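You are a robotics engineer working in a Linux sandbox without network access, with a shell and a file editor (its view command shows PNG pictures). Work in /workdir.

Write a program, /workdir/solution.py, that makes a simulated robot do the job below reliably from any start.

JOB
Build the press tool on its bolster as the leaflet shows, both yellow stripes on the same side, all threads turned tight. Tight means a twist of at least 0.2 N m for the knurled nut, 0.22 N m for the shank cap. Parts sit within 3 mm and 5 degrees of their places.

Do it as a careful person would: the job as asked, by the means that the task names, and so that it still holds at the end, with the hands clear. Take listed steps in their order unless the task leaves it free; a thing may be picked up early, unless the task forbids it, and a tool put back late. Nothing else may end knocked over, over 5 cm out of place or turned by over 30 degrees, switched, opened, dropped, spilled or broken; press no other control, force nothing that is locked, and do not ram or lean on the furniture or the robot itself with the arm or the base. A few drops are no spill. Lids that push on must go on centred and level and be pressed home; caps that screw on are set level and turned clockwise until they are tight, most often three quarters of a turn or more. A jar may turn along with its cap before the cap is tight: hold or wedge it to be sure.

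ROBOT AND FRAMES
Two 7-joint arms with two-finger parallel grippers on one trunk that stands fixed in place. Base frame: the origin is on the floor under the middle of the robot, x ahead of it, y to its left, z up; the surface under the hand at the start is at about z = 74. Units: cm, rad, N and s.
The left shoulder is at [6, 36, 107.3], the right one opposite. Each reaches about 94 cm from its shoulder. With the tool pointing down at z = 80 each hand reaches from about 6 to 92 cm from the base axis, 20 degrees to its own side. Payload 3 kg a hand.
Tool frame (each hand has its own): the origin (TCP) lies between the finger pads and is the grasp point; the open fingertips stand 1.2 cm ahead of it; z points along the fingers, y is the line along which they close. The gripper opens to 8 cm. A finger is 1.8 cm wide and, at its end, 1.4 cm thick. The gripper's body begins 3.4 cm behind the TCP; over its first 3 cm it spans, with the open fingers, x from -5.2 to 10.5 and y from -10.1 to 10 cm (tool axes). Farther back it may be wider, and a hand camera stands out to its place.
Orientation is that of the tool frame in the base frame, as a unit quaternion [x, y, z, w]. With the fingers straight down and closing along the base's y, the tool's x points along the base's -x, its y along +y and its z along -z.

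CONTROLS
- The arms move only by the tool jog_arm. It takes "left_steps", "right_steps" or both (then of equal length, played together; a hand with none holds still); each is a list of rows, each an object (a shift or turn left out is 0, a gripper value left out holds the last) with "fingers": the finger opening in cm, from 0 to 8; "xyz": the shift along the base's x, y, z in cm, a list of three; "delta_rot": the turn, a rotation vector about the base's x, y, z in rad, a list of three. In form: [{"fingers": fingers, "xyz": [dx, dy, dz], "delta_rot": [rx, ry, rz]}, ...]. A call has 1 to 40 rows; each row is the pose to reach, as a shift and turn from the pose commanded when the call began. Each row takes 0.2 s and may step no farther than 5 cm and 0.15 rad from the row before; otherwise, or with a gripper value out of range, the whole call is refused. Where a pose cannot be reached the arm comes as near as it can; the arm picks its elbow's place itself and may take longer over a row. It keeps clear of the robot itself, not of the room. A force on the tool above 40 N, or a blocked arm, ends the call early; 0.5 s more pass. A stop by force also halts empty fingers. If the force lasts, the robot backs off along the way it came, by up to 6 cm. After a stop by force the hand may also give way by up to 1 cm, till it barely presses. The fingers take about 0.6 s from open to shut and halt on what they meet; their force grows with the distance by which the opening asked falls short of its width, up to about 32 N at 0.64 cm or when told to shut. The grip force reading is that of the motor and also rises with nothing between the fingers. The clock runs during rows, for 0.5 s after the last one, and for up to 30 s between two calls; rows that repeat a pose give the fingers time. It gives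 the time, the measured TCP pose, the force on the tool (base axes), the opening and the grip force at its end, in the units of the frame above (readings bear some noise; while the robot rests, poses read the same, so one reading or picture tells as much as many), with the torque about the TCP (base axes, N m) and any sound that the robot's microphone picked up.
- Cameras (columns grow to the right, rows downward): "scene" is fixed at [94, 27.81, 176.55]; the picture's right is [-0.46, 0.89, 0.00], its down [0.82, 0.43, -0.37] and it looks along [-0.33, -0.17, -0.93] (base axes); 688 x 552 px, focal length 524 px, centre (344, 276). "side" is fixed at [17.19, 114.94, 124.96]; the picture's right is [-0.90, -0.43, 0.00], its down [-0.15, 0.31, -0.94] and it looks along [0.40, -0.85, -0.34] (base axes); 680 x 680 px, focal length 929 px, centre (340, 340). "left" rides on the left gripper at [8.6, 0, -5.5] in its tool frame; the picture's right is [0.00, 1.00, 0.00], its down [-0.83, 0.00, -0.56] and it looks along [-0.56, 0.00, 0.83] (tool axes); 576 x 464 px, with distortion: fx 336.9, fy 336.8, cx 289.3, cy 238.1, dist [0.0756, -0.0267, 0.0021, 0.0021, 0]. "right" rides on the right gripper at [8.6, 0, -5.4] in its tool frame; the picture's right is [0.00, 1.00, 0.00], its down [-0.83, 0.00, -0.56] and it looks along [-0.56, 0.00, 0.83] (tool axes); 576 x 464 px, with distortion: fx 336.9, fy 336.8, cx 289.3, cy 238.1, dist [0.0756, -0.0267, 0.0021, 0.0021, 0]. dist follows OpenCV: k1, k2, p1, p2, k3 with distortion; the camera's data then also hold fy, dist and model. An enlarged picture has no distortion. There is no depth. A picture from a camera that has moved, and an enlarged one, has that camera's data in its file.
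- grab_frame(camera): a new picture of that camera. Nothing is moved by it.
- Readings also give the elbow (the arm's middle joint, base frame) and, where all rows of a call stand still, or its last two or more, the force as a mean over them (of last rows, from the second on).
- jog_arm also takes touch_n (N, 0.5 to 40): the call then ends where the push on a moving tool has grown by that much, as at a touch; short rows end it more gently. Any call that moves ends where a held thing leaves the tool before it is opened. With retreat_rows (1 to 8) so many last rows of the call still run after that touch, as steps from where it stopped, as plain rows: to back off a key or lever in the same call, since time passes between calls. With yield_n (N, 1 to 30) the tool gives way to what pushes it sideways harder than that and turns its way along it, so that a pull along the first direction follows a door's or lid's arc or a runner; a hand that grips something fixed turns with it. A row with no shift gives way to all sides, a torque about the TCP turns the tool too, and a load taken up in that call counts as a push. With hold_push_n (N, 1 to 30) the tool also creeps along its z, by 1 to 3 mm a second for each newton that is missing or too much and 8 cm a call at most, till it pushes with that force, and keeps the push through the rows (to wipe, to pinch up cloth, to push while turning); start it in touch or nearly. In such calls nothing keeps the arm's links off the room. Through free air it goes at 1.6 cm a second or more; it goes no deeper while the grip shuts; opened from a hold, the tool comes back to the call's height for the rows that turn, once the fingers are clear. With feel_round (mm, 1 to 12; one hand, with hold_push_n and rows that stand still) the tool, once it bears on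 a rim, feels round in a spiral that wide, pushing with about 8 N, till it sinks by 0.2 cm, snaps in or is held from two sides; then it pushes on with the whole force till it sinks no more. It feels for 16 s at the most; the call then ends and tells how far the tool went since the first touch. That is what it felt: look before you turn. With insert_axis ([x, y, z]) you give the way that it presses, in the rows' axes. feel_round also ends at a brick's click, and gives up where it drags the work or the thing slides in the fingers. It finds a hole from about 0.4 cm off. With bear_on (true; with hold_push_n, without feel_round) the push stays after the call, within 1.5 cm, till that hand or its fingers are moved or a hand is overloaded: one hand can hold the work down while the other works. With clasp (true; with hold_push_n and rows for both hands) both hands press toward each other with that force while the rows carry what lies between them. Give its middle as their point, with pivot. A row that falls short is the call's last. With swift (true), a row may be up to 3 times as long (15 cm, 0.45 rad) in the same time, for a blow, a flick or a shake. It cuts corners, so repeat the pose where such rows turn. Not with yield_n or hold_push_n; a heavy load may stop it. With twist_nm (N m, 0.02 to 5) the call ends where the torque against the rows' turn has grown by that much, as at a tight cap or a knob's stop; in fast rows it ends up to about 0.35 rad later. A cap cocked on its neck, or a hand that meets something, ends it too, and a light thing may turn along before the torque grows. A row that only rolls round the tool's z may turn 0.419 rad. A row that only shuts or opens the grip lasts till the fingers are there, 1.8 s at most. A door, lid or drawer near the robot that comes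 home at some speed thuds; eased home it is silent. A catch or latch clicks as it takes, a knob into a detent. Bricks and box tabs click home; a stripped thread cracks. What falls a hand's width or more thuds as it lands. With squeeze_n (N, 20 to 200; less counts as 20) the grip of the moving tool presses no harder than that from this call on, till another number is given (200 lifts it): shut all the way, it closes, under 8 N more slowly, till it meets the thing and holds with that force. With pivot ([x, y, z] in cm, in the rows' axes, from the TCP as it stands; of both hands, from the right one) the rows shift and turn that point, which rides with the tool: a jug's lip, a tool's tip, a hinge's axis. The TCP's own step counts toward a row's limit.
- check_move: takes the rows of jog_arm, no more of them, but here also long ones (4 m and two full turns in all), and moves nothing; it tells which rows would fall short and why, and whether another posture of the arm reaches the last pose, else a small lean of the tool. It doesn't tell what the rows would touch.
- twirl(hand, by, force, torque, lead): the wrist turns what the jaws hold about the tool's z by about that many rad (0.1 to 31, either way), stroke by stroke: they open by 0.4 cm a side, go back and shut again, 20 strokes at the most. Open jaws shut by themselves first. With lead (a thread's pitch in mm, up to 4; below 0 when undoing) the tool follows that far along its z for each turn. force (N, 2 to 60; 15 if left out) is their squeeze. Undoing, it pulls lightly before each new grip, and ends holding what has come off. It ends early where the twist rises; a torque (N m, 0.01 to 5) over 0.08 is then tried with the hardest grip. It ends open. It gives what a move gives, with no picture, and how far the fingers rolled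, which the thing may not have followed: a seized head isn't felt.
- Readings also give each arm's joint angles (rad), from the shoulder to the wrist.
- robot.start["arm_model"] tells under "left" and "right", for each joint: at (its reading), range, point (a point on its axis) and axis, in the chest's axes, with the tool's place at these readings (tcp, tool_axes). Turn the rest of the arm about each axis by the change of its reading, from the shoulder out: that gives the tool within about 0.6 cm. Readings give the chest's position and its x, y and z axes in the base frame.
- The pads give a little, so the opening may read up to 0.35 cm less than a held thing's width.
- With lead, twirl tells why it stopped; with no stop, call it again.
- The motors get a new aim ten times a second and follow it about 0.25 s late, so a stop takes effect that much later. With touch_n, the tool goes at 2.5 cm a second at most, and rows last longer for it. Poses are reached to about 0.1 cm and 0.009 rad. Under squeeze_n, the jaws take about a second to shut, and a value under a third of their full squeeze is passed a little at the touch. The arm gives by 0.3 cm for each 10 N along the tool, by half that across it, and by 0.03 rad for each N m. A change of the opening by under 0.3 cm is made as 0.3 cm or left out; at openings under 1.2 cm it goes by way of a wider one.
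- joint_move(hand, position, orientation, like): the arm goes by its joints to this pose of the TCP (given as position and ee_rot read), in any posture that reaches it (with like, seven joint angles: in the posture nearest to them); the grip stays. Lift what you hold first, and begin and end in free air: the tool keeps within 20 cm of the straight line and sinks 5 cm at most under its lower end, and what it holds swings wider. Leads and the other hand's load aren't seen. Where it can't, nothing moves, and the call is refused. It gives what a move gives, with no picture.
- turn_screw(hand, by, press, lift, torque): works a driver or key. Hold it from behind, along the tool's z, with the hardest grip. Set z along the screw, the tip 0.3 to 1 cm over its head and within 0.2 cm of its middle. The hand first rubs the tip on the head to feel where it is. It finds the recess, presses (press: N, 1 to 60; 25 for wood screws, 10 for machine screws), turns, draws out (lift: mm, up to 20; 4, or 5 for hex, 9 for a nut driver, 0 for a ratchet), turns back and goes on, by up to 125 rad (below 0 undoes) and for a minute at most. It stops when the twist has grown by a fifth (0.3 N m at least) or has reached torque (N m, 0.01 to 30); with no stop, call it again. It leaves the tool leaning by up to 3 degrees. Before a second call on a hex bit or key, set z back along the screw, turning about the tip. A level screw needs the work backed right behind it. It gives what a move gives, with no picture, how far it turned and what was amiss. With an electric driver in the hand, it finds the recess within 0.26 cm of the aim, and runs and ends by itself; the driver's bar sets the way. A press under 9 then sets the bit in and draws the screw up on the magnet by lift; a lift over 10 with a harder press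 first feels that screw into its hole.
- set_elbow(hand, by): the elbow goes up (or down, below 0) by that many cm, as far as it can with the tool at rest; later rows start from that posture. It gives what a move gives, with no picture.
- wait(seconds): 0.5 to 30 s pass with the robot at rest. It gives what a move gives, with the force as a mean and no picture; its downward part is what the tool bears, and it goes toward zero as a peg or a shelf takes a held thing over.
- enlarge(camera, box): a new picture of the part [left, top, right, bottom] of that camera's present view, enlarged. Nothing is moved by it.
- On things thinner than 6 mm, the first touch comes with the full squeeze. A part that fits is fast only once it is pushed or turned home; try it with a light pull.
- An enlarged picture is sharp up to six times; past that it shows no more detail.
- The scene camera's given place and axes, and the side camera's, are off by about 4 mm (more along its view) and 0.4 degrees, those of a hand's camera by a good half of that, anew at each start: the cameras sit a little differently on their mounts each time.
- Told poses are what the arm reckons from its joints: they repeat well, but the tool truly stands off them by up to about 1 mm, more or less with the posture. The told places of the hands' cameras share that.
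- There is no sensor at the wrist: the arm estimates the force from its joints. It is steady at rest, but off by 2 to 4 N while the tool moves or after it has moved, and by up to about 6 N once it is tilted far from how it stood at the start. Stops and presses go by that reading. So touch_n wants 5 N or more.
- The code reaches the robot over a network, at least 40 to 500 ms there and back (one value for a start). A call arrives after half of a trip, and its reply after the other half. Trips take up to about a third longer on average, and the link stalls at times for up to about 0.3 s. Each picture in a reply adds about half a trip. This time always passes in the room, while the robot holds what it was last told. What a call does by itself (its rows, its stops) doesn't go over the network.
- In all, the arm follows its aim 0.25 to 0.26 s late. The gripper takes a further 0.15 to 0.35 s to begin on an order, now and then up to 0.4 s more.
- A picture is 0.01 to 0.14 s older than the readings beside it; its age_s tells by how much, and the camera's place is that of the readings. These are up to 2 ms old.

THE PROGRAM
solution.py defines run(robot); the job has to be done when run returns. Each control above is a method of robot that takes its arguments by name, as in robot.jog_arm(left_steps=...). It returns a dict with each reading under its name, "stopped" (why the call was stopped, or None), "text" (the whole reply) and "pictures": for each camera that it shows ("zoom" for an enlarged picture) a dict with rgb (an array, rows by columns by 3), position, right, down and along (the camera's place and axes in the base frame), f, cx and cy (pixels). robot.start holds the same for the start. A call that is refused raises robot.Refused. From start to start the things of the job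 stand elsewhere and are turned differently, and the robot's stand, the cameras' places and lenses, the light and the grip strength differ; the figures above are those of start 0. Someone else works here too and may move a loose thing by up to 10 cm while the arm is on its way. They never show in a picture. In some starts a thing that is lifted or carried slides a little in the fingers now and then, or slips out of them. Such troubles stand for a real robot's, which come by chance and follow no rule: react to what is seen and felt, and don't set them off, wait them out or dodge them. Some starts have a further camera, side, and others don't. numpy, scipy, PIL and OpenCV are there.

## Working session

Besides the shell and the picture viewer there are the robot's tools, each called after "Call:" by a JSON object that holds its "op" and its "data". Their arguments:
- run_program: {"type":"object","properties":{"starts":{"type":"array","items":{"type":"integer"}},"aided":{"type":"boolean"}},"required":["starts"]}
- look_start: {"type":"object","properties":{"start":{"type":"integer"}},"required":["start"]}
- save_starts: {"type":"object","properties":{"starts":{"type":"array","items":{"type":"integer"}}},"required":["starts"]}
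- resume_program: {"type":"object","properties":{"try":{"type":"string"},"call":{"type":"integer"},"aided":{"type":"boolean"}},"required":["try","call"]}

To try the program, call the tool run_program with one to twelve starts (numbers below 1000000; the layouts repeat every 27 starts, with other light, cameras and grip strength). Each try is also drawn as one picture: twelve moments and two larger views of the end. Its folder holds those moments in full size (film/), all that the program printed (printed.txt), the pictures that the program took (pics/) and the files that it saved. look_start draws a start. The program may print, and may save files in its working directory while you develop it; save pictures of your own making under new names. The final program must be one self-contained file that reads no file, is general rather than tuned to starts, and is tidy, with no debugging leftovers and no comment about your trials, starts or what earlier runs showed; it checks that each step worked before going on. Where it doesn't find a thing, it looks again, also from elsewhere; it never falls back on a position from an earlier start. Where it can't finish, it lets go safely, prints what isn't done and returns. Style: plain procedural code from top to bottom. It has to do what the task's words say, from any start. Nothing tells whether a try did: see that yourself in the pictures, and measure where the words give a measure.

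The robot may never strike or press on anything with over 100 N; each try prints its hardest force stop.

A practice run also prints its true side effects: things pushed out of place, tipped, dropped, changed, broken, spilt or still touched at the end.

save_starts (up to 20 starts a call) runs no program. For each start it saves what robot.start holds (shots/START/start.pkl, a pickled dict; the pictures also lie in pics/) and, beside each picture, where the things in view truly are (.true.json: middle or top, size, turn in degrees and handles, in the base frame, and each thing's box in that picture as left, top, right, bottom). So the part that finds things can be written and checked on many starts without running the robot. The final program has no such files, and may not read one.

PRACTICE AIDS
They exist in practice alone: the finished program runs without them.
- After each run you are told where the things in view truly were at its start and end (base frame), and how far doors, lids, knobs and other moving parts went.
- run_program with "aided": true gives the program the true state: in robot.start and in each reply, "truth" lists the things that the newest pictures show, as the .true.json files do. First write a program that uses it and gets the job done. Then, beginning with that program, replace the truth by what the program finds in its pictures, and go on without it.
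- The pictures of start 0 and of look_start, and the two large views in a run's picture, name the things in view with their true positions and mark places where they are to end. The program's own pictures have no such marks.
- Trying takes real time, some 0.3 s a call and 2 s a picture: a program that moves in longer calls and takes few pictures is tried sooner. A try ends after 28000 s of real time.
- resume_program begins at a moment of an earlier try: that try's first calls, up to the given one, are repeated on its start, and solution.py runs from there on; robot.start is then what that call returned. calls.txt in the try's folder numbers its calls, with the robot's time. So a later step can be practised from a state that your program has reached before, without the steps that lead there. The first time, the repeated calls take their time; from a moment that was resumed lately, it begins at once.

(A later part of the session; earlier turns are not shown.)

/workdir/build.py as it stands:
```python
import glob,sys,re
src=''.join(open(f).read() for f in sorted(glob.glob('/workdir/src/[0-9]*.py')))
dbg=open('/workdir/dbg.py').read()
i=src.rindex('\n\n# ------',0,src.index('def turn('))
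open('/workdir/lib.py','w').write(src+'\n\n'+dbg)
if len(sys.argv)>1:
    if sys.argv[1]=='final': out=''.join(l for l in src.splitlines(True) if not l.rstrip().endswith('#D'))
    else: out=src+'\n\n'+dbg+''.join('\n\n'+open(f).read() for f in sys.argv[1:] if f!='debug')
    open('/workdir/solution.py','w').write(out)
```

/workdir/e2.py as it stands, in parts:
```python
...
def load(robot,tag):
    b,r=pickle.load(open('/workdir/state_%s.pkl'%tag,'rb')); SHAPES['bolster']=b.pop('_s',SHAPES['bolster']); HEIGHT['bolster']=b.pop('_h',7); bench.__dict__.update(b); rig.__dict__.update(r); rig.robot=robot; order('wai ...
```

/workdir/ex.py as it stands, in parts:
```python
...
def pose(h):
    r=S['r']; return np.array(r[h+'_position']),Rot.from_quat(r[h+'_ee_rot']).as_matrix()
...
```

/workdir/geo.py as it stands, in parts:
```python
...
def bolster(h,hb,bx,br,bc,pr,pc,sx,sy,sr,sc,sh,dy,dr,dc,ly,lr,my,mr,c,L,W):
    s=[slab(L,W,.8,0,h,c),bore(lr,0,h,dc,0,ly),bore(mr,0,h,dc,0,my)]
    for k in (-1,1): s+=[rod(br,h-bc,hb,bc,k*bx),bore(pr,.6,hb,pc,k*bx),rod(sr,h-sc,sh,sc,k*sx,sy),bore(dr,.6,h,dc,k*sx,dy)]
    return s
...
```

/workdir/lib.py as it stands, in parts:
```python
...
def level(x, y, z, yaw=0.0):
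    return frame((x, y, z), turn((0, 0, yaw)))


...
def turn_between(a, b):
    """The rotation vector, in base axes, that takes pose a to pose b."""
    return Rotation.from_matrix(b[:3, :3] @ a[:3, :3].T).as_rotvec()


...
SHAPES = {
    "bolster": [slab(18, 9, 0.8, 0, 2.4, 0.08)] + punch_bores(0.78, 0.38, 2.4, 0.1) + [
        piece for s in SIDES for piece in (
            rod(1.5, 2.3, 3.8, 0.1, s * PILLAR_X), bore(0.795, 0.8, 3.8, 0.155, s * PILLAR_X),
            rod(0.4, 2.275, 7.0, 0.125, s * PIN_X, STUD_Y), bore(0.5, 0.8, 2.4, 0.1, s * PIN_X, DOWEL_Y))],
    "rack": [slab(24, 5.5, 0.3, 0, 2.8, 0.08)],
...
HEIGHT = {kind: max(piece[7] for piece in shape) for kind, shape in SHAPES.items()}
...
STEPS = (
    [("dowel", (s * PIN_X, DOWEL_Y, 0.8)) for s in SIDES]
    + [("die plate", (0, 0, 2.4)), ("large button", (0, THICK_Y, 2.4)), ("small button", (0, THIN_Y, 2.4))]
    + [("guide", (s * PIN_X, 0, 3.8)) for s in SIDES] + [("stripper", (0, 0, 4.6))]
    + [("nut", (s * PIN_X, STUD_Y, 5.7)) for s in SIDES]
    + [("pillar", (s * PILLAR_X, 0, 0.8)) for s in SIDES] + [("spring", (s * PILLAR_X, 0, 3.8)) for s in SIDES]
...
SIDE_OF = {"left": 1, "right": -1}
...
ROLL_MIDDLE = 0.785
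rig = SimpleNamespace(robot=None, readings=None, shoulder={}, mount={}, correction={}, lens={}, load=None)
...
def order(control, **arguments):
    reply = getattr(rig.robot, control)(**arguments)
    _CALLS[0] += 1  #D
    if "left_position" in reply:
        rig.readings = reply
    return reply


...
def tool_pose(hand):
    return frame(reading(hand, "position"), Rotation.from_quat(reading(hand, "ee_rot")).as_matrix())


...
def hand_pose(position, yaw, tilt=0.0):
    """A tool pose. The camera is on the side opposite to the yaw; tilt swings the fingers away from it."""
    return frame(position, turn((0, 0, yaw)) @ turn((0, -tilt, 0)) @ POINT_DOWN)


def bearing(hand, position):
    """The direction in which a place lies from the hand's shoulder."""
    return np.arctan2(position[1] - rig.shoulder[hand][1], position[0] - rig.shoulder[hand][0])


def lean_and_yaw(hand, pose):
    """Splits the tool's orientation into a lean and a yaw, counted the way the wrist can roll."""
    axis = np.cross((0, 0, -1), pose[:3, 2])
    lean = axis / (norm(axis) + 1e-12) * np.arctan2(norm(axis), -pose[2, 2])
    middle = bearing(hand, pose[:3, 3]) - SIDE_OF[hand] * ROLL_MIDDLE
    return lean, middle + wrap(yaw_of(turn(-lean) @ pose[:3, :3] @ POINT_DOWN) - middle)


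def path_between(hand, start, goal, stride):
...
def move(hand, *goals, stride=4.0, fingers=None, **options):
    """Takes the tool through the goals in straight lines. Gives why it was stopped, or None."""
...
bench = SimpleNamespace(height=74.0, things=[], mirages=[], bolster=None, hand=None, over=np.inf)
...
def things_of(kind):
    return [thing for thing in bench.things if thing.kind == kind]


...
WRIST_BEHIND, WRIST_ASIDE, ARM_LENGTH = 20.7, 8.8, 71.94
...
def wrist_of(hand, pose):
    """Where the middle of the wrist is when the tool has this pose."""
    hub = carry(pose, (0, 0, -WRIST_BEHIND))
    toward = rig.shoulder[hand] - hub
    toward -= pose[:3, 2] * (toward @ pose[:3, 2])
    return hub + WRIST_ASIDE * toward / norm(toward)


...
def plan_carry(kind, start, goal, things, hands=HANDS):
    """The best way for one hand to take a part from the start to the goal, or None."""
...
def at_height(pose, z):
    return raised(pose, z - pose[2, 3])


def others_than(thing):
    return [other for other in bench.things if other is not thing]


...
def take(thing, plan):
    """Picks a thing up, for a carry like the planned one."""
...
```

Call:
{"op": "run_program", "data": {"starts": [0,84,89,95,96,97,98,99], "aided": true}}

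```text
start 0: the program ran to its end; ended at 1262 s after 735 calls; force stops 0; side effects: none; picture: runs/029_start0/film.png
truly, at the start (base frame, cm): die set bolster middle [70.3, 4.3, 77.5], turned -100.0 degrees; guide pillar middle [84.1, 39.9, 80.5], turned -105.0 degrees; dowel pin middle [81.8, 31.4, 77.1], turned -105.0 degrees; strip guide middle [59.2, 17.1, 74.4], turned -11.0 degrees; urethane spring middle [65.8, -33.4, 76.5], turned -115.0 degrees; guide pillar middle [82.9, 35.6, 80.5], turned -105.0 degrees; dowel pin middle [80.9, 27.9, 77.1], turned -105.0 degrees; strip guide middle [92.1, 34.4, 74.4], turned 4.0 degrees; urethane spring middle [65.3, -25.6, 76.5], turned -47.0 degrees; die plate middle [65.8, 29.1, 74.7], turned 111.0 degrees; stripper plate middle [63.8, -13.6, 74.5], turned 100.0 degrees; punch plate middle [80.2, -15.3, 75.4], turned 32.0 degrees; small die button middle [69.5, 42.0, 74.7], turned -115.0 degrees; thin punch middle [80.0, 24.4, 78.7], turned -105.0 degrees; large die button middle [56.1, 9.2, 74.7], turned -163.0 degrees; thick punch middle [79.0, 20.6, 78.7], turned -105.0 degrees
truly, at the end (base frame, cm): die set bolster middle [70.3, 4.3, 77.5], turned -100.0 degrees; guide pillar middle [69.1, -2.4, 80.5], turned -136.0 degrees; dowel pin middle [68.2, 1.9, 77.2], turned 17.0 degrees; strip guide middle [70.8, 6.9, 78.2], turned -100.0 degrees; urethane spring middle [71.4, 11.0, 80.3], turned -125.0 degrees; guide pillar middle [71.4, 11.0, 80.5], turned -120.0 degrees; dowel pin middle [69.2, 7.3, 77.1], turned -150.0 degrees; strip guide middle [69.8, 1.7, 78.2], turned -101.0 degrees; urethane spring middle [69.1, -2.4, 80.3], turned -25.0 degrees; die plate middle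 [70.3, 4.3, 77.1], turned -100.0 degrees; stripper plate middle [70.3, 4.3, 79.1], turned -101.0 degrees; punch plate middle [70.3, 4.3, 84.2], turned -99.0 degrees; small die button middle [69.1, 4.5, 77.1], turned -175.0 degrees; thin punch middle [69.1, 4.5, 82.7], turned -59.0 degrees; large die button middle [71.2, 4.1, 77.1], turned -154.0 degrees; thick punch middle [71.2, 4.2, 82.7], turned -107.0 degrees
The press tool is built.

start 84: the program ran to its end; ended at 1380 s after 803 calls; force stops 0; side effects: none; picture: runs/029_start84/film.png
truly, at the start (base frame, cm): die set bolster middle [77.5, -4.9, 77.5], turned 3.0 degrees; guide pillar middle [83.5, 24.0, 80.5], turned -94.0 degrees; dowel pin middle [82.9, 15.2, 77.1], turned -94.0 degrees; strip guide middle [71.9, 5.7, 74.4], turned 69.0 degrees; urethane spring middle [63.2, -27.1, 76.5], turned 61.0 degrees; guide pillar middle [83.2, 19.5, 80.5], turned -94.0 degrees; dowel pin middle [82.6, 11.6, 77.1], turned -94.0 degrees; strip guide middle [63.2, -1.6, 74.4], turned -134.0 degrees; urethane spring middle [56.2, -36.4, 76.5], turned 17.0 degrees; die plate middle [58.2, 27.5, 74.7], turned 157.0 degrees; stripper plate middle [72.2, -16.4, 74.5], turned 173.0 degrees; punch plate middle [88.0, -40.9, 75.4], turned 29.0 degrees; small die button middle [63.1, 12.0, 74.7], turned 112.0 degrees; thin punch middle [82.3, 8.0, 78.7], turned -94.0 degrees; large die button middle [83.4, 40.0, 74.7], turned 29.0 degrees; thick punch middle [82.1, 4.0, 78.7], turned -94.0 degrees
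truly, at the end (base frame, cm): die set bolster middle [77.4, -4.9, 77.5], turned 3.0 degrees; guide pillar middle [70.7, -5.4, 80.5], turned -117.0 degrees; dowel pin middle [80.2, -6.3, 77.1], turned 175.0 degrees; strip guide middle [80.1, -4.8, 78.2], turned 4.0 degrees; urethane spring middle [70.6, -5.4, 80.3], turned 86.0 degrees; guide pillar middle [84.2, -4.4, 80.5], turned -175.0 degrees; dowel pin middle [74.8, -6.7, 77.1], turned -106.0 degrees; strip guide middle [74.8, -5.1, 78.2], turned 3.0 degrees; urethane spring middle [84.2, -4.4, 80.3], turned -1.0 degrees; die plate middle [77.4, -4.9, 77.1], turned 4.0 degrees; stripper plate middle [77.4, -4.9, 79.1], turned 3.0 degrees; punch plate middle [77.4, -4.9, 84.2], turned 5.0 degrees; small die button middle [77.5, -6.1, 77.1], turned 25.0 degrees; thin punch middle [77.5, -6.1, 82.7], turned -96.0 degrees; large die button middle [77.4, -4.0, 77.1], turned -97.0 degrees; thick punch middle [77.3, -4.0, 82.7], turned -76.0 degrees
The press tool is built.

start 89: the program ran to its end; ended at 631 s after 318 calls; force stops 0; side effects: none; picture: runs/029_start89/film.png
truly, at the start (base frame, cm): die set bolster middle [71.2, -3.3, 77.5], turned -60.0 degrees; guide pillar middle [79.8, 32.7, 80.5], turned -97.0 degrees; dowel pin middle [78.7, 23.9, 77.1], turned -97.0 degrees; strip guide middle [91.8, 25.6, 74.4], turned 133.0 degrees; urethane spring middle [48.7, -15.6, 76.5], turned 75.0 degrees; guide pillar middle [79.3, 28.2, 80.5], turned -97.0 degrees; dowel pin middle [78.3, 20.4, 77.1], turned -97.0 degrees; strip guide middle [57.6, 22.2, 74.4], turned -50.0 degrees; urethane spring middle [63.3, -18.6, 76.5], turned -165.0 degrees; die plate middle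 [67.4, 15.9, 74.7], turned -82.0 degrees; stripper plate middle [68.2, -49.2, 74.5], turned 171.0 degrees; punch plate middle [78.7, -35.8, 75.4], turned -91.0 degrees; small die button middle [84.0, 2.5, 74.7], turned 85.0 degrees; thin punch middle [77.9, 16.8, 78.7], turned -97.0 degrees; large die button middle [52.9, 27.6, 74.7], turned -90.0 degrees; thick punch middle [77.4, 12.8, 78.7], turned -97.0 degrees
truly, at the end (base frame, cm): die set bolster middle [71.2, -3.3, 77.5], turned -60.0 degrees; guide pillar middle [79.8, 32.7, 80.5], turned -97.0 degrees; dowel pin middle [71.2, -6.4, 77.1], turned -130.0 degrees; strip guide middle [91.8, 25.6, 74.4], turned 133.0 degrees; urethane spring middle [48.7, -15.6, 76.5], turned 75.0 degrees; guide pillar middle [79.3, 28.2, 80.5], turned -97.0 degrees; dowel pin middle [68.5, -1.8, 77.1], turned 71.0 degrees; strip guide middle [57.6, 22.2, 74.4], turned -50.0 degrees; urethane spring middle [63.3, -18.6, 76.5], turned -165.0 degrees; die plate middle [59.4, 12.3, 76.8], turned -96.0 degrees; stripper plate middle [68.2, -49.2, 74.5], turned 171.0 degrees; punch plate middle [78.7, -35.8, 75.4], turned -91.0 degrees; small die button middle [84.0, 2.5, 74.7], turned 85.0 degrees; thin punch middle [77.9, 16.8, 78.7], turned -97.0 degrees; large die button middle [52.9, 27.6, 74.7], turned -90.0 degrees; thick punch middle [77.4, 12.8, 78.7], turned -97.0 degrees
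Trouble at the die plate: the die plate is not where it was
Trouble at the die plate: stopped in row 6 (left hand): the held thing left the tool; the commanded pose is now the measured one
Trouble at the die plate: no die plate is to be seen
Trouble at the die plate: no die plate is to be seen
Trouble at the die plate: no die plate is to be seen
Not built in: die plate, large button, small button, guide, guide, stripper, nut, nut, pillar, pillar, spring, spring, punch plate, thick punch, thin punch, cap

start 95: the program ran to its end; ended at 1445 s after 801 calls; force stops 0; side effects: none; picture: runs/029_start95/film.png
truly, at the start (base frame, cm): die set bolster middle [75.2, 6.9, 77.5], turned 56.0 degrees; guide pillar middle [85.0, 41.8, 80.5], turned -91.0 degrees; dowel pin middle [84.9, 33.0, 77.1], turned -91.0 degrees; strip guide middle [56.1, 10.1, 74.4], turned -85.0 degrees; urethane spring middle [58.1, -15.6, 76.5], turned -104.0 degrees; guide pillar middle [84.9, 37.3, 80.5], turned -91.0 degrees; dowel pin middle [84.8, 29.4, 77.1], turned -91.0 degrees; strip guide middle [74.6, 39.4, 74.4], turned 3.0 degrees; urethane spring middle [83.1, -17.2, 76.5], turned -115.0 degrees; die plate middle [71.7, 25.5, 74.7], turned -71.0 degrees; stripper plate middle [74.4, -9.1, 74.5], turned -180.0 degrees; punch plate middle [92.4, -25.4, 75.4], turned -174.0 degrees; small die button middle [55.2, 25.6, 74.7], turned 40.0 degrees; thin punch middle [84.8, 25.8, 78.7], turned -91.0 degrees; large die button middle [54.5, 21.2, 74.7], turned -63.0 degrees; thick punch middle [84.8, 21.8, 78.7], turned -91.0 degrees
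truly, at the end (base frame, cm): die set bolster middle [75.3, 6.9, 77.5], turned 57.0 degrees; guide pillar middle [79.0, 12.6, 80.5], turned -114.0 degrees; dowel pin middle [75.1, 3.7, 77.1], turned -61.0 degrees; strip guide middle [73.8, 4.6, 78.2], turned 57.0 degrees; urethane spring middle [71.5, 1.2, 80.3], turned -87.0 degrees; guide pillar middle [71.5, 1.2, 80.5], turned -112.0 degrees; dowel pin middle [78.1, 8.2, 77.1], turned -73.0 degrees; strip guide middle [76.8, 9.1, 78.2], turned 57.0 degrees; urethane spring middle [79.0, 12.5, 80.3], turned -38.0 degrees; die plate middle [75.3, 6.8, 77.1], turned 57.0 degrees; stripper plate middle [75.3, 6.9, 79.1], turned 57.0 degrees; punch plate middle [75.3, 6.8, 84.2], turned 57.0 degrees; small die button middle [76.2, 6.2, 77.1], turned -23.0 degrees; thin punch middle [76.2, 6.2, 82.7], turned -85.0 degrees; large die button middle [74.5, 7.3, 77.1], turned -126.0 degrees; thick punch middle [74.5, 7.3, 82.7], turned -106.0 degrees
Trouble at the cap: the arm fell short
Trouble at the cap: the arm fell short
Trouble at the cap: the cap is not where it was
Trouble at the cap: the arm fell short
Trouble at the cap: the arm fell short
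Not built in: cap

start 96: the program ran to its end; ended at 1187 s after 758 calls; force stops 1, the hardest at 40 N; side effects: none; picture: runs/029_start96/film.png
truly, at the start (base frame, cm): die set bolster middle [72.0, 18.5, 77.5], turned 0.0 degrees; guide pillar middle [79.0, 47.3, 80.5], turned -99.0 degrees; dowel pin middle [77.6, 38.6, 77.1], turned -99.0 degrees; strip guide middle [86.1, 50.5, 74.4], turned 9.0 degrees; urethane spring middle [68.1, 6.0, 76.5], turned -13.0 degrees; guide pillar middle [78.3, 42.8, 80.5], turned -99.0 degrees; dowel pin middle [77.0, 35.0, 77.1], turned -99.0 degrees; strip guide middle [62.6, 31.4, 74.4], turned -114.0 degrees; urethane spring middle [79.6, 6.7, 76.5], turned -76.0 degrees; die plate middle [64.1, 60.8, 74.7], turned -37.0 degrees; stripper plate middle [67.7, -0.8, 74.5], turned 2.0 degrees; punch plate middle [79.1, -10.5, 75.4], turned -90.0 degrees; small die button middle [53.2, 49.3, 74.7], turned -17.0 degrees; thin punch middle [76.5, 31.5, 78.7], turned -99.0 degrees; large die button middle [54.9, 43.4, 74.7], turned 123.0 degrees; thick punch middle [75.8, 27.5, 78.7], turned -99.0 degrees
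truly, at the end (base frame, cm): die set bolster middle [72.0, 18.4, 77.5], turned 0.0 degrees; guide pillar middle [78.8, 18.5, 80.5], turned -120.0 degrees; dowel pin middle [69.3, 16.8, 77.1], turned -42.0 degrees; strip guide middle [74.7, 18.4, 78.2], turned 0.0 degrees; urethane spring middle [65.2, 18.3, 80.3], turned 2.0 degrees; guide pillar middle [65.2, 18.3, 80.5], turned -97.0 degrees; dowel pin middle [74.7, 16.8, 77.1], turned -100.0 degrees; strip guide middle [69.3, 18.4, 78.2], turned 0.0 degrees; urethane spring middle [78.8, 18.5, 80.3], turned -76.0 degrees; die plate middle [72.0, 18.4, 77.1], turned 0.0 degrees; stripper plate middle [72.0, 18.4, 79.1], turned 0.0 degrees; punch plate middle [72.0, 18.4, 84.2], turned 2.0 degrees; small die button middle [72.0, 17.2, 77.1], turned 9.0 degrees; thin punch middle [72.0, 17.2, 82.7], turned -144.0 degrees; large die button middle [71.9, 19.3, 77.1], turned 163.0 degrees; thick punch middle [72.0, 19.3, 82.7], turned -99.0 degrees
Trouble at the nut: the nut is not where it was
The press tool is built.

start 97: the program ran to its end; ended at 1500 s after 786 calls; force stops 0; side effects: none; picture: runs/029_start97/film.png
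truly, at the start (base frame, cm): die set bolster middle [76.1, 0.4, 77.5], turned -173.0 degrees; guide pillar middle [77.2, 39.8, 80.5], turned -95.0 degrees; dowel pin middle [76.4, 31.0, 77.1], turned -95.0 degrees; strip guide middle [87.1, 36.6, 74.4], turned 108.0 degrees; urethane spring middle [58.0, -4.2, 76.5], turned 70.0 degrees; guide pillar middle [76.8, 35.3, 80.5], turned -95.0 degrees; dowel pin middle [76.1, 27.4, 77.1], turned -95.0 degrees; strip guide middle [63.7, 25.8, 74.4], turned -169.0 degrees; urethane spring middle [50.5, -1.1, 76.5], turned -33.0 degrees; die plate middle [51.0, 17.5, 74.7], turned -73.0 degrees; stripper plate middle [59.7, 3.8, 74.5], turned -37.0 degrees; punch plate middle [73.0, -17.8, 75.4], turned 50.0 degrees; small die button middle [60.0, 20.2, 74.7], turned 73.0 degrees; thin punch middle [75.8, 23.9, 78.7], turned -95.0 degrees; large die button middle [51.0, 5.3, 74.7], turned 115.0 degrees; thick punch middle [75.4, 19.9, 78.7], turned -95.0 degrees
truly, at the end (base frame, cm): die set bolster middle [76.0, 0.4, 77.5], turned -173.0 degrees; guide pillar middle [69.3, -0.6, 80.5], turned -122.0 degrees; dowel pin middle [73.1, 1.6, 77.1], turned -130.0 degrees; strip guide middle [73.3, 0.0, 78.2], turned -172.0 degrees; urethane spring middle [69.2, -0.5, 80.3], turned 67.0 degrees; guide pillar middle [82.7, 1.3, 80.5], turned -72.0 degrees; dowel pin middle [78.5, 2.3, 77.1], turned -42.0 degrees; strip guide middle [78.7, 0.7, 78.2], turned -172.0 degrees; urethane spring middle [82.7, 1.3, 80.3], turned 25.0 degrees; die plate middle [76.0, 0.4, 77.1], turned -173.0 degrees; stripper plate middle [76.0, 0.4, 79.1], turned -173.0 degrees; punch plate middle [76.0, 0.4, 84.2], turned -171.0 degrees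; small die button middle [75.8, 1.6, 77.1], turned 90.0 degrees; thin punch middle [75.8, 1.6, 82.7], turned -120.0 degrees; large die button middle [76.1, -0.5, 77.1], turned 33.0 degrees; thick punch middle [76.1, -0.5, 82.7], turned -91.0 degrees
Trouble at the small button: the small button is not where it was
The press tool is built.

start 98: the program ran to its end; ended at 1497 s after 779 calls; force stops 0; side effects: none; picture: runs/029_start98/film.png
truly, at the start (base frame, cm): die set bolster middle [68.9, 4.8, 77.5], turned 127.0 degrees; guide pillar middle [81.3, 41.1, 80.5], turned -86.0 degrees; dowel pin middle [81.9, 32.3, 77.1], turned -86.0 degrees; strip guide middle [51.0, 18.9, 74.4], turned 43.0 degrees; urethane spring middle [76.4, -35.4, 76.5], turned 147.0 degrees; guide pillar middle [81.6, 36.6, 80.5], turned -86.0 degrees; dowel pin middle [82.1, 28.7, 77.1], turned -86.0 degrees; strip guide middle [70.4, 32.0, 74.4], turned 162.0 degrees; urethane spring middle [69.8, -38.3, 76.5], turned -77.0 degrees; die plate middle [69.3, 41.4, 74.7], turned 86.0 degrees; stripper plate middle [48.4, -5.5, 74.5], turned -80.0 degrees; punch plate middle [51.9, -26.3, 75.4], turned 103.0 degrees; small die button middle [57.1, -0.5, 74.7], turned -56.0 degrees; thin punch middle [82.3, 25.1, 78.7], turned -86.0 degrees; large die button middle [51.6, 29.7, 74.7], turned -158.0 degrees; thick punch middle [82.6, 21.1, 78.7], turned -86.0 degrees
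truly, at the end (base frame, cm): die set bolster middle [68.8, 4.7, 77.5], turned 127.0 degrees; guide pillar middle [64.6, 10.1, 80.5], turned -125.0 degrees; dowel pin middle [68.4, 7.8, 77.1], turned 177.0 degrees; strip guide middle [67.1, 6.9, 78.2], turned 127.0 degrees; urethane spring middle [64.6, 10.1, 80.3], turned -175.0 degrees; guide pillar middle [72.9, -0.7, 80.5], turned -111.0 degrees; dowel pin middle [71.7, 3.5, 77.3], turned -163.0 degrees; strip guide middle [70.5, 2.6, 78.2], turned 127.0 degrees; urethane spring middle [72.9, -0.7, 80.3], turned -41.0 degrees; die plate middle [68.8, 4.7, 77.1], turned 127.0 degrees; stripper plate middle [68.8, 4.7, 79.1], turned 127.0 degrees; punch plate middle [68.8, 4.7, 84.2], turned 128.0 degrees; small die button middle [69.8, 5.4, 77.1], turned -30.0 degrees; thin punch middle [69.7, 5.5, 82.7], turned -173.0 degrees; large die button middle [68.1, 4.2, 77.1], turned -163.0 degrees; thick punch middle [68.1, 4.2, 82.7], turned -106.0 degrees
Trouble at the thick punch: stopped in row 6 (left hand): the held thing left the tool; the commanded pose is now the measured one
The press tool is built.

start 99: the program ran to its end; ended at 1185 s after 721 calls; force stops 0; side effects: none; picture: runs/029_start99/film.png
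truly, at the start (base frame, cm): die set bolster middle [79.7, 10.1, 77.5], turned -91.0 degrees; guide pillar middle [81.2, 44.9, 80.5], turned -108.0 degrees; dowel pin middle [78.6, 36.5, 77.1], turned -108.0 degrees; strip guide middle [67.5, 43.0, 74.4], turned -34.0 degrees; urethane spring middle [75.2, -33.0, 76.5], turned 104.0 degrees; guide pillar middle [79.9, 40.6, 80.5], turned -108.0 degrees; dowel pin middle [77.5, 33.0, 77.1], turned -108.0 degrees; strip guide middle [55.6, 19.9, 74.4], turned 29.0 degrees; urethane spring middle [74.3, -17.5, 76.5], turned -78.0 degrees; die plate middle [59.3, 31.9, 74.7], turned 131.0 degrees; stripper plate middle [72.4, -7.0, 74.5], turned 141.0 degrees; punch plate middle [83.3, -15.1, 75.4], turned -100.0 degrees; small die button middle [88.4, 22.2, 74.7], turned -29.0 degrees; thin punch middle [76.4, 29.6, 78.7], turned -108.0 degrees; large die button middle [62.3, -7.3, 74.7], turned 57.0 degrees; thick punch middle [75.2, 25.8, 78.7], turned -108.0 degrees
truly, at the end (base frame, cm): die set bolster middle [79.7, 10.1, 77.5], turned -91.0 degrees; guide pillar middle [79.7, 3.3, 80.5], turned -98.0 degrees; dowel pin middle [78.0, 7.4, 77.2], turned -48.0 degrees; strip guide middle [79.7, 12.9, 78.2], turned -91.0 degrees; urethane spring middle [79.7, 3.3, 80.3], turned 104.0 degrees; guide pillar middle [79.7, 16.9, 80.5], turned -111.0 degrees; dowel pin middle [78.1, 12.8, 77.1], turned -22.0 degrees; strip guide middle [79.6, 7.4, 78.2], turned -91.0 degrees; urethane spring middle [79.7, 17.0, 80.3], turned 22.0 degrees; die plate middle [79.7, 10.1, 77.1], turned -91.0 degrees; stripper plate middle [79.7, 10.1, 79.1], turned -91.0 degrees; punch plate middle [79.7, 10.1, 84.2], turned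 -89.0 degrees; small die button middle [78.4, 10.2, 77.1], turned 50.0 degrees; thin punch middle [78.5, 10.1, 82.7], turned -58.0 degrees; large die button middle [80.5, 10.1, 77.1], turned 76.0 degrees; thick punch middle [80.6, 10.2, 82.7], turned -88.0 degrees
The press tool is built.
```

```bash
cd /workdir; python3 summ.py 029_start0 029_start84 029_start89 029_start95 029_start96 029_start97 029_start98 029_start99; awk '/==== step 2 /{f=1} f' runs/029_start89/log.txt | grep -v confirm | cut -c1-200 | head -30
```

```text
# 029_start0 1 dowel: seen[15]0.17/0.64 | 3 large button: o0.84 | 4 small button: o0.73 | 6 guide: pillar l0 pillar l0 take l27 | 8 nut: o0.72 | 9 nut: o0.74 | 12 spring: take r6 | 15 thick punch: o0.23 | 16 thin punch: o0.22 | 17 cap: o0.59
# 029_start84 0 dowel: take l12 | 1 dowel: take l23 held[13]0.77(0.04,-0.08,6°) | 2 die plate: take r0 | 3 large button: take r0 o0.83 | 4 small button: o0.86 | 6 guide: take l23 | 7 stripper: take r0 | 8 nut: o0.73 | 9 nut: take r6 o0.76 tigh r12 | 11 pillar: take l31 | 13 spring: take r18 | 14 punch plate: take r12 | 15 thick punch: take l12 o0.51 | 16 thin punch: take l18 o0.53 | 17 cap: o0.66
# 029_start89 2 die plate: sight[17]die  0.05(0.4,0.00) !!die plate the die plate is not where it was t 219.9 call  | 2 die plate: sight[19]die  0.83(0.1,0.14) !!die plate stopped in row 6 (left hand): the held thing le | 2 die plate: seen[23]1.54/0.22 !!die plate no die plate is to be seen t 397.8 call 218 | 2 die plate: seen[26]1.51/0.21 !!die plate no die plate is to be seen t 510.5 call 267 | 2 die plate: seen[29]1.52/0.23 !!die plate no die plate is to be seen t 623.3 call 316
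# 029_start95 1 dowel: take l6 | 3 large button: o1.00 | 4 small button: o1.00 | 7 stripper: take r12 | 8 nut: sight[62]bols 0.80(0.1,-0.16) o0.79 | 9 nut: take r18 sight[69]nut 0.74(0.2,0.19) sight[70]bols 0.79(0.1,0.17) o0.69 sight[73]bols 0.83(0.0,-0.21) | 10 pillar: held[79]0.80(0.20,-0.39,1°) held[80]0.81(0.18,-0.33,1°) | 13 spring: take r31 sight[99]bols 0.44(0.1,0.10) | 14 punch plate: take r31 sight[108]bols 0.80(0.0,-0.17) take l0 | 15 thick punch: take l6 o0.49 | 16 thin punch: take l6 o0.48 | 17 cap: take r12 !!cap the arm fell short t 1202.5 call 675 | 17 cap: take r12 !!cap the arm fell short t 1264.1 call 707 | 17 cap: take r12 sight[140]cap 0.03(0.4,-0.00) !!cap the cap is not where it was t 1313.0 call 733 | 17 cap: take r12 !!cap the arm fell short t 1362.7 call 758 | 17 cap: take r12 !!cap the arm fell short t 1423.8 call 789
# 029_start96 0 dowel: seen[8]0.12/0.76 | 3 large button: o0.77 | 4 small button: o0.93 | 6 guide: take l6 take l0 sight[55]bols 0.75(0.1,-0.14) | 7 stripper: take l0 | 8 nut: o0.68 | 9 nut: sight[77]nut 0.00(0.4,-0.00) !!nut the nut is not where it was t 661.0 call 430 | 9 nut: o0.73 sight[84]bols 0.71(0.0,-0.13) | 14 punch plate: take l0 | 15 thick punch: o0.24 | 16 thin punch: o0.22 | 17 cap: take l18 o0.74 seen[147]0.13/0.87
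# 029_start97 0 dowel: take l6 | 3 large button: o0.85 | 4 small button: sight[32]smal 0.00(0.2,-0.00) !!small button the small button is not where it was t 342.8 | 4 small button: o0.91 | 5 guide: take l6 | 6 guide: take l12 | 7 stripper: take l6 take l0 sight[62]bols 0.74(0.0,0.13) | 8 nut: take l6 o0.75 tigh l12 | 9 nut: o0.71 | 10 pillar: take l18 held[86]0.77(0.07,-0.39,0°) held[87]0.74(0.42,-0.53,4°) | 11 pillar: held[93]0.81(0.24,-0.36,1°) held[94]0.81(0.23,-0.32,2°) | 12 spring: take l18 | 15 thick punch: take l6 o0.31 | 16 thin punch: o0.28 | 17 cap: take r6 o0.58 tigh r6
# 029_start98 0 dowel: seen[8]0.13/0.66 | 3 large button: o0.81 | 4 small button: o0.79 | 8 nut: o0.74 | 9 nut: o0.73 | 10 pillar: held[79]0.80(0.19,-0.28,1°) | 11 pillar: held[86]0.72(0.20,-0.38,1°) held[87]0.73(0.17,-0.30,2°) | 15 thick punch: !!thick punch stopped in row 6 (left hand): the held thing  | 15 thick punch: held[117]0.41(0.67,-0.95,5°) held[118]0.50(1.21,-0.02,11°) o5.60 held[120]0.44(1.56,0.17,10°) held[121]0.68(1.16,0.69,11°) o6.16 held[123]0.54(0.12,-0.09,1°) held[124]0.78(0.40,0.52,6°) o0.43 | 16 thin punch: o0.24 | 17 cap: o0.60
# 029_start99 1 dowel: seen[15]0.12/0.67 | 3 large button: o0.85 | 4 small button: take l18 take l0 o0.83 | 8 nut: o0.72 | 9 nut: take l6 o0.72 | 11 pillar: take l6 held[90]0.79(0.15,-0.37,1°) held[91]0.81(0.13,-0.30,1°) | 12 spring: take l31 | 13 spring: take r18 | 14 punch plate: take r6 take l0 | 15 thick punch: take l6 o0.31 | 16 thin punch: o0.37 | 17 cap: o0.59
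==== step 2 die plate t 200.7 call 124
[16] sight die plate [ 67.4   15.95  74.06 -82.24] d [ 0.08  0.11  0.09  0.02 -0.14 -0.12] q 0.85 rt 472
== take die plate left tilt 0 cost 3.1
[17] sight die plate [ 67.8   16.05  74.06 -79.34] d [0.4  0.1  0.   0.   0.   2.91] q 0.05 rt 481
!!!! TROUBLE die plate the die plate is not where it was t 219.9 call 131
   leaflet [98.377 -5.994 87.188] 0.83
[18] sight bolster [ 71.24  -3.33  73.96 -59.53] d [ 0.02 -0.   -0.05 -0.11  0.   -0.12] q 0.76 rt 555
== survey 19 things, height 73.91
==== step 2 die plate t 258.6 call 159
[19] sight die plate [ 59.47  12.43  74.05 -91.33] d [ 0.08  0.09  0.14 -0.25  0.   -0.11] q 0.83 rt 564
== take die plate left tilt 0 cost 1.4
[20] sight die plate [ 59.45  12.46  74.06 -91.36] d [-0.02  0.03  0.01 -0.12 -0.05 -0.04] q 0.83 rt 571
gripped die plate 0.07 l t 280.6 p [59.4, 12.45, 75.39] F [-0.7, 0.0, 0.7] Tz -0.18 w 5.59 28.3 | 
!!!! TROUBLE die plate stopped in row 6 (left hand): the held thing left the tool; the commanded pose is now the measured one t 284.5 call 169
   leaflet [98.392 -5.995 87.137] 0.83
[21] sight bolster [ 71.26  -3.32  73.94 -59.52] d [ 0.02  0.   -0.01 -0.1   0.03 -0.11] q 0.76 rt 655
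== survey 18 things, height 73.90
==== step 2 die plate t 379.5 call 214
[22] sight bolster [ 71.24  -3.39  73.96 -59.52] d [-0.02 -0.07  0.02 -0.21  0.06 -0.  ] q 0.80 rt 770
[23] seated die plate [ 71.24  -3.39  77.9  -59.55] d [-0.   -0.    1.54  0.03  0.02 -0.02] q 0.22 rt 772
!!!! TROUBLE die plate no die plate is to be seen t 397.8 call 218
   leaflet [98.412 -5.993 87.122] 0.83
[24] sight bolster [ 71.27  -3.36  73.96 -59.54] d [ 0.01 -0.03  0.   -0.1   0.03 -0.12] q 0.77 rt 842
== survey 18 things, height 73.90
==== step 2 die plate t 493.5 call 263
[25] sight bolster [ 71.28  -3.4   73.96 -59.54] d [ 0.01 -0.05 -0.01 -0.21  0.05 -0.  ] q 0.81 rt 956
[26] seated die plate [ 71.28  -3.4   77.86 -59.56] d [-0.   -0.    1.51  0.    0.01 -0.02] q 0.21 rt 958
!!!! TROUBLE die plate no die plate is to be seen t 510.5 call 267
   leaflet [98.424 -6.015 87.122] 0.83
[27] sight bolster [ 71.24  -3.34  73.95 -59.53] d [-0.03  0.02 -0.01 -0.12  0.06 -0.1 ] q 0.76 rt 1034
```

```bash
cd /workdir && awk '/==== step 17 /{f=1} f' runs/029_start95/log.txt | grep -v confirm | cut -c1-200 | head -50; tail -100 runs/029_start95/calls.txt | cut -c1-220 | grep -v enlarge | head -30
```

```text
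==== step 17 cap t 1173.9 call 664
[129] sight cap [ 79.94 -36.76  73.95  -0.  ] d [ 0.2   0.03  0.08 -0.17  0.07 -0.  ] q 0.86 rt 2947
== take cap right tilt 12 cost 2.6
[130] sight cap [ 79.95 -36.78  73.97  -0.  ] d [ 0.01 -0.02  0.02 -0.13  0.01  0.  ] q 0.89 rt 2954
gripped cap 0.06 r t 1195.2 p [79.96, -36.77, 78.57] F [-0.4, 1.2, 1.6] Tz -0.29 w 2.48 43.1 | 
!!!! TROUBLE cap the arm fell short t 1202.5 call 675
[131] held cap [ 80.02 -36.79  76.29  -0.43] d [ 0.02  0.03  0.01  0.33 -0.22  0.  ] q 0.75 rt 2973
[132] held cap [ 80.04 -36.78  76.26  -0.43] d [ 0.03  0.04 -0.02  0.05  0.11  0.  ] q 0.93 rt 2974
   line up [ 0.024 -0.034  0.024 -0.034]
down r t 1212.6 p [79.94, -36.84, 78.55] F [0.0, 1.3, 0.0] Tz -0.28 w 2.48 43.0 | 
   push [ 79.94 -36.84  78.55] [ 0.7 -0.4 -0.1] short -0.03
   leaflet [102.395   6.774  86.945] 0.69
[133] sight bolster [75.18  6.82 73.83 56.83] d [-0.01  0.04 -0.02  0.    0.08  0.23] q 0.80 rt 3007
== survey 4 things, height 73.86
==== step 17 cap t 1236.7 call 696
[134] sight cap [ 80.   -36.85  73.95  -0.  ] d [ 0.25 -0.05 -0.01 -0.12  0.03  0.  ] q 0.85 rt 3015
== take cap right tilt 12 cost 2.6
[135] sight cap [ 79.97 -36.81  73.96  -0.  ] d [-0.03  0.04  0.01 -0.13  0.04  0.  ] q 0.89 rt 3019
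gripped cap 0.03 r t 1257.2 p [79.96, -36.79, 78.56] F [-1.1, 0.7, 3.0] Tz -0.12 w 2.48 43.3 | 
!!!! TROUBLE cap the arm fell short t 1264.1 call 707
[136] held cap [ 80.03 -36.74  76.24   0.06] d [ 0.01  0.02 -0.01  0.31 -0.16  0.01] q 0.78 rt 3037
[137] held cap [ 80.04 -36.73  76.21   0.06] d [ 0.03  0.04 -0.04  0.03  0.15  0.  ] q 0.94 rt 3037
   line up [-0.003 -0.022 -0.003 -0.022]
down r t 1273.0 p [79.96, -36.83, 78.6] F [-0.2, 1.5, -0.8] Tz -0.19 w 2.48 43.0 | 
   push [ 79.96 -36.83  78.6 ] [ 0.5 -0.7 -0.2] short 0.02
   leaflet [102.387   6.816  86.928] 0.69
[138] sight bolster [75.21  6.82 73.88 56.86] d [ 0.04  0.01  0.05 -0.03  0.03  0.24] q 0.80 rt 3068
== survey 4 things, height 73.90
==== step 17 cap t 1295.8 call 727
[139] sight cap [ 79.97 -36.89  73.95  -0.  ] d [ 0.19 -0.05 -0.06 -0.09  0.02  0.  ] q 0.86 rt 3076
== take cap right tilt 12 cost 2.6
[140] sight cap [ 79.6  -36.7   73.95  -0.  ] d [-0.37  0.19 -0.    0.01  0.02  0.  ] q 0.03 rt 3082
!!!! TROUBLE cap the cap is not where it was t 1313.0 call 733
   leaflet [102.424   6.827  86.975] 0.69
[141] sight bolster [75.18  6.83 73.84 56.81] d [-0.03  0.01 -0.04 -0.02  0.09  0.19] q 0.81 rt 3112
== survey 4 things, height 73.86
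==== step 17 cap t 1334.3 call 747
[142] sight cap [ 87.03 -37.24  73.93  -0.  ] d [ 0.21 -0.04  0.07 -0.12  0.09 -0.  ] q 0.87 rt 3120
== take cap right tilt 12 cost 2.6
[143] sight cap [ 87.03 -37.17  73.98  -0.  ] d [ 0.01  0.07  0.05 -0.1   0.04  0.  ] q 0.90 rt 3125
gripped cap 0.05 r t 1355.6 p [87.01, -37.2, 78.62] F [0.1, 2.1, 1.1] Tz -0.23 w 2.48 43.2 | 
!!!! TROUBLE cap the arm fell short t 1362.7 call 758
[144] held cap [ 86.99 -37.14  76.32  -0.15] d [-0.02  0.01 -0.02  0.04  0.2   0.  ] q 0.93 rt 3141
[145] held cap [ 86.99 -37.14  76.33  -0.15] d [-0.02  0.   -0.02  0.05  0.18 -0.  ] q 0.93 rt 3142
   line up [0.033 0.006 0.033 0.006]
down r t 1371.1 p [86.97, -37.13, 78.64] F [-0.2, 1.8, -1.2] Tz -0.34 w 2.48 43.2 | 
   push [ 86.97 -37.13  78.64] [-0.4 -0.6  0.4] short 0.01
   leaflet [102.708   6.623  86.531] 0.77
[146] sight bolster [75.18  6.82 73.84 56.82] d [-0.   -0.02 -0.   -0.02  0.11  0.21] q 0.81 rt 3176
== survey 4 things, height 73.86
703 1255.7 s jog_arm
704 1257.2 s jog_arm
705 1259.2 s jog_arm
706 1261.2 s jog_arm
707 1264.1 s jog_arm
708 1266.9 s jog_arm
709 1269.1 s jog_arm
711 1271.8 s jog_arm
712 1273.0 s jog_arm
713 1274.0 s jog_arm
714 1275.2 s jog_arm
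715 1277.1 s jog_arm
716 1278.5 s jog_arm
717 1280.0 s jog_arm
718 1283.7 s jog_arm
726 1295.8 s jog_arm
728 1302.7 s jog_arm
729 1306.3 s jog_arm
731 1308.8 s jog_arm
732 1313.0 s jog_arm
734 1314.8 s jog_arm
735 1316.6 s jog_arm
736 1320.0 s jog_arm
746 1334.3 s jog_arm
748 1341.4 s jog_arm
749 1345.2 s jog_arm
751 1347.4 s jog_arm
752 1351.5 s jog_arm
754 1354.2 s jog_arm
755 1355.6 s jog_arm
```

View /workdir/runs/029_start89/film.png

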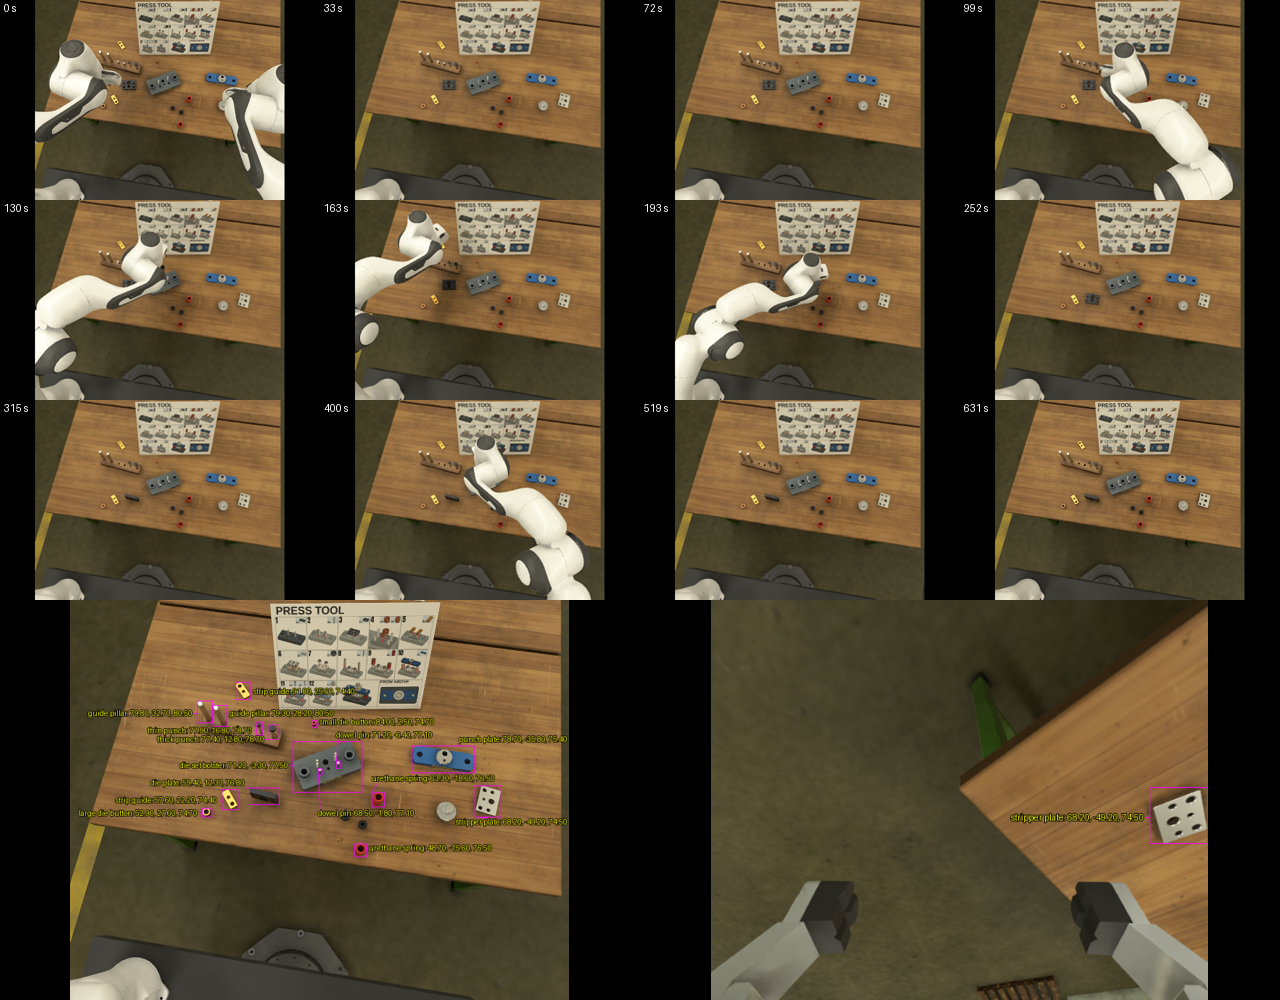

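```bash
cd /workdir && cat >> dev.py <<'E'
def load_step(run,n):
    b,r,s,h,c=pickle.load(open(f'/workdir/runs/{run}/step{n:02d}.pkl','rb')); bench.__dict__.update(b); rig.__dict__.update(r); SHAPES['bolster'][:]=s; HEIGHT['bolster']=h; return c
E
cat > t_x.py <<'E'
from dev import *
load_step('029_start95',17)
kind,at=STEPS[17]; th=things_of(kind)[0]; goal=bench.bolster.pose@level(*at)
p=plan_carry(kind,th.pose,goal,others_than(th)); h=p.hand
print(h,p.cost,p.take[:3,3],lean_and_yaw(h,p.take),p.put[:3,3],lean_and_yaw(h,p.put))
for T in path_between(h,at_height(p.take,95),at_height(p.put,95),4):
    print(T[:3,3],'spare %.1f'%(ARM_LENGTH-norm(wrist_of(h,T)-rig.shoulder[h])),'roll %.2f'%(lean_and_yaw(h,T)[1]-bearing(h,T[:3,3])+SIDE_OF[h]*ROLL_MIDDLE))
print(rig.readings['right_joint angles'])
E
python3 t_x.py; python3 - <<'E'
import pickle
s=pickle.load(open('/workdir/shots/0/start.pkl','rb'))
print(s['arm_model']['right'])
E
```

```text
right 2.5722250555820514 [ 86.75  -37.191  78.58 ] (array([ 0.135, -0.16 ,  0.   ]), np.float64(0.6981303276087709)) [75.18   6.818 88.936] (array([ 0.126, -0.168,  0.   ]), np.float64(0.6426526743006367))
[ 85.786 -33.524  95.   ] spare 3.8 roll -0.12
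[ 84.822 -29.856  95.   ] spare 4.7 roll -0.17
[ 83.858 -26.189  95.   ] spare 5.4 roll -0.23
[ 82.893 -22.521  95.   ] spare 6.0 roll -0.28
[ 81.929 -18.854  95.   ] spare 6.3 roll -0.33
[ 80.965 -15.186  95.   ] spare 6.4 roll -0.39
[ 80.001 -11.519  95.   ] spare 6.4 roll -0.44
[79.037 -7.851 95.   ] spare 6.1 roll -0.49
[78.073 -4.184 95.   ] spare 5.7 roll -0.54
[77.109 -0.517 95.   ] spare 5.0 roll -0.60
[76.144  3.151 95.   ] spare 4.2 roll -0.65
[75.18   6.818 95.   ] spare 3.2 roll -0.70
[0.663, -1.216, -1.169, 2.524, -1.049, 1.501, 0.798]
{'at': [0.1946, 0.07138, 0.09564, 2.20261, -0.0089, 0.86795, 0.29496], 'range': [[-2.86234, 2.86234], [-1.72788, 1.72788], [-2.86234, 2.86234], [0.10472, 3.03687], [-2.86234, 2.86234], [-0.57596, 3.12414], [-3.64774, 2.07694]], 'point': [[6.0, -36.0, 0.0], [6.0, -36.0, 0.0], [8.21, -35.56, 31.52], [16.1, -33.21, 30.93], [49.24, -23.18, 12.41], [49.24, -23.18, 12.41], [57.66, -20.61, 1.7]], 'axis': [[0.0, 0.0, 1.0], [-0.1934, 0.9811, 0.0], [0.07, 0.0138, 0.9975], [-0.286, 0.9582, 0.0068], [0.7298, 0.2225, -0.6464], [-0.2915, 0.9566, 0.0001], [-0.0001, 0.0001, -1.0]], 'slides': [False, False, False, False, False, False, False], 'tcp': [57.66, -20.61, -8.3], 'tool_axes': [[-1.0, -0.0008, 0.0001], [-0.0008, 1.0, 0.0001], [-0.0001, 0.0001, -1.0]]}
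```

```bash
cd /workdir && cat > e4.py <<'E'
def restore(robot,run,n):
    import pickle
    b,r,s,h,c=pickle.load(open(f'/workdir/runs/{run}/step{n:02d}.pkl','rb')); bench.__dict__.update(b); rig.__dict__.update(r); SHAPES['bolster'][:]=s; HEIGHT['bolster']=h
    rig.robot=robot; rig.readings=robot.start
def show(h,tag=''):
    r=rig.readings; print(tag,r[h+'_position'],'q',r[h+'_joint angles'],'elbow',r[h+'_elbow'],r['stopped'] if 'stopped' in r else '', ' '.join(l for l in r.get('text','').split('\n') if not l.startswith(('left','right','chest','t:')))[:400])
E
cat > e5.py <<'E'
def run(robot):
    restore(robot,'029_start95',17); h='right'; show(h,'start')
    goal=hand_pose((75.18,6.82,94.5),0.6426,0.2094)
    start=tool_pose(h); path=path_between(h,start,goal,4)
    rows=[{"xyz": (p[:3, 3] - start[:3, 3]).tolist(), "delta_rot": turn_between(start, p).tolist()} for p in path]
    print(robot.check_move(right_steps=rows)['text'][:900])
    for i in range(0,len(path),3):
        move(h,path[min(i+2,len(path)-1)]); show(h,'m%d'%i)
    order('set_elbow',hand=h,by=15); show(h,'elbow')
    move(h,goal); show(h,'again')
E
python3 build.py e4.py e5.py; grep -n "" runs/029_start95/calls.txt | sed -n '668,678p'
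```

```text
668:668 1187.1 s jog_arm
669:669 1191.2 s jog_arm
670:670 1191.5 s enlarge
671:671 1194.0 s jog_arm
672:672 1195.2 s jog_arm
673:673 1197.2 s jog_arm
674:674 1199.3 s jog_arm
675:675 1202.5 s jog_arm
676:676 1206.0 s jog_arm
677:677 1209.0 s jog_arm
678:678 1209.2 s enlarge
```

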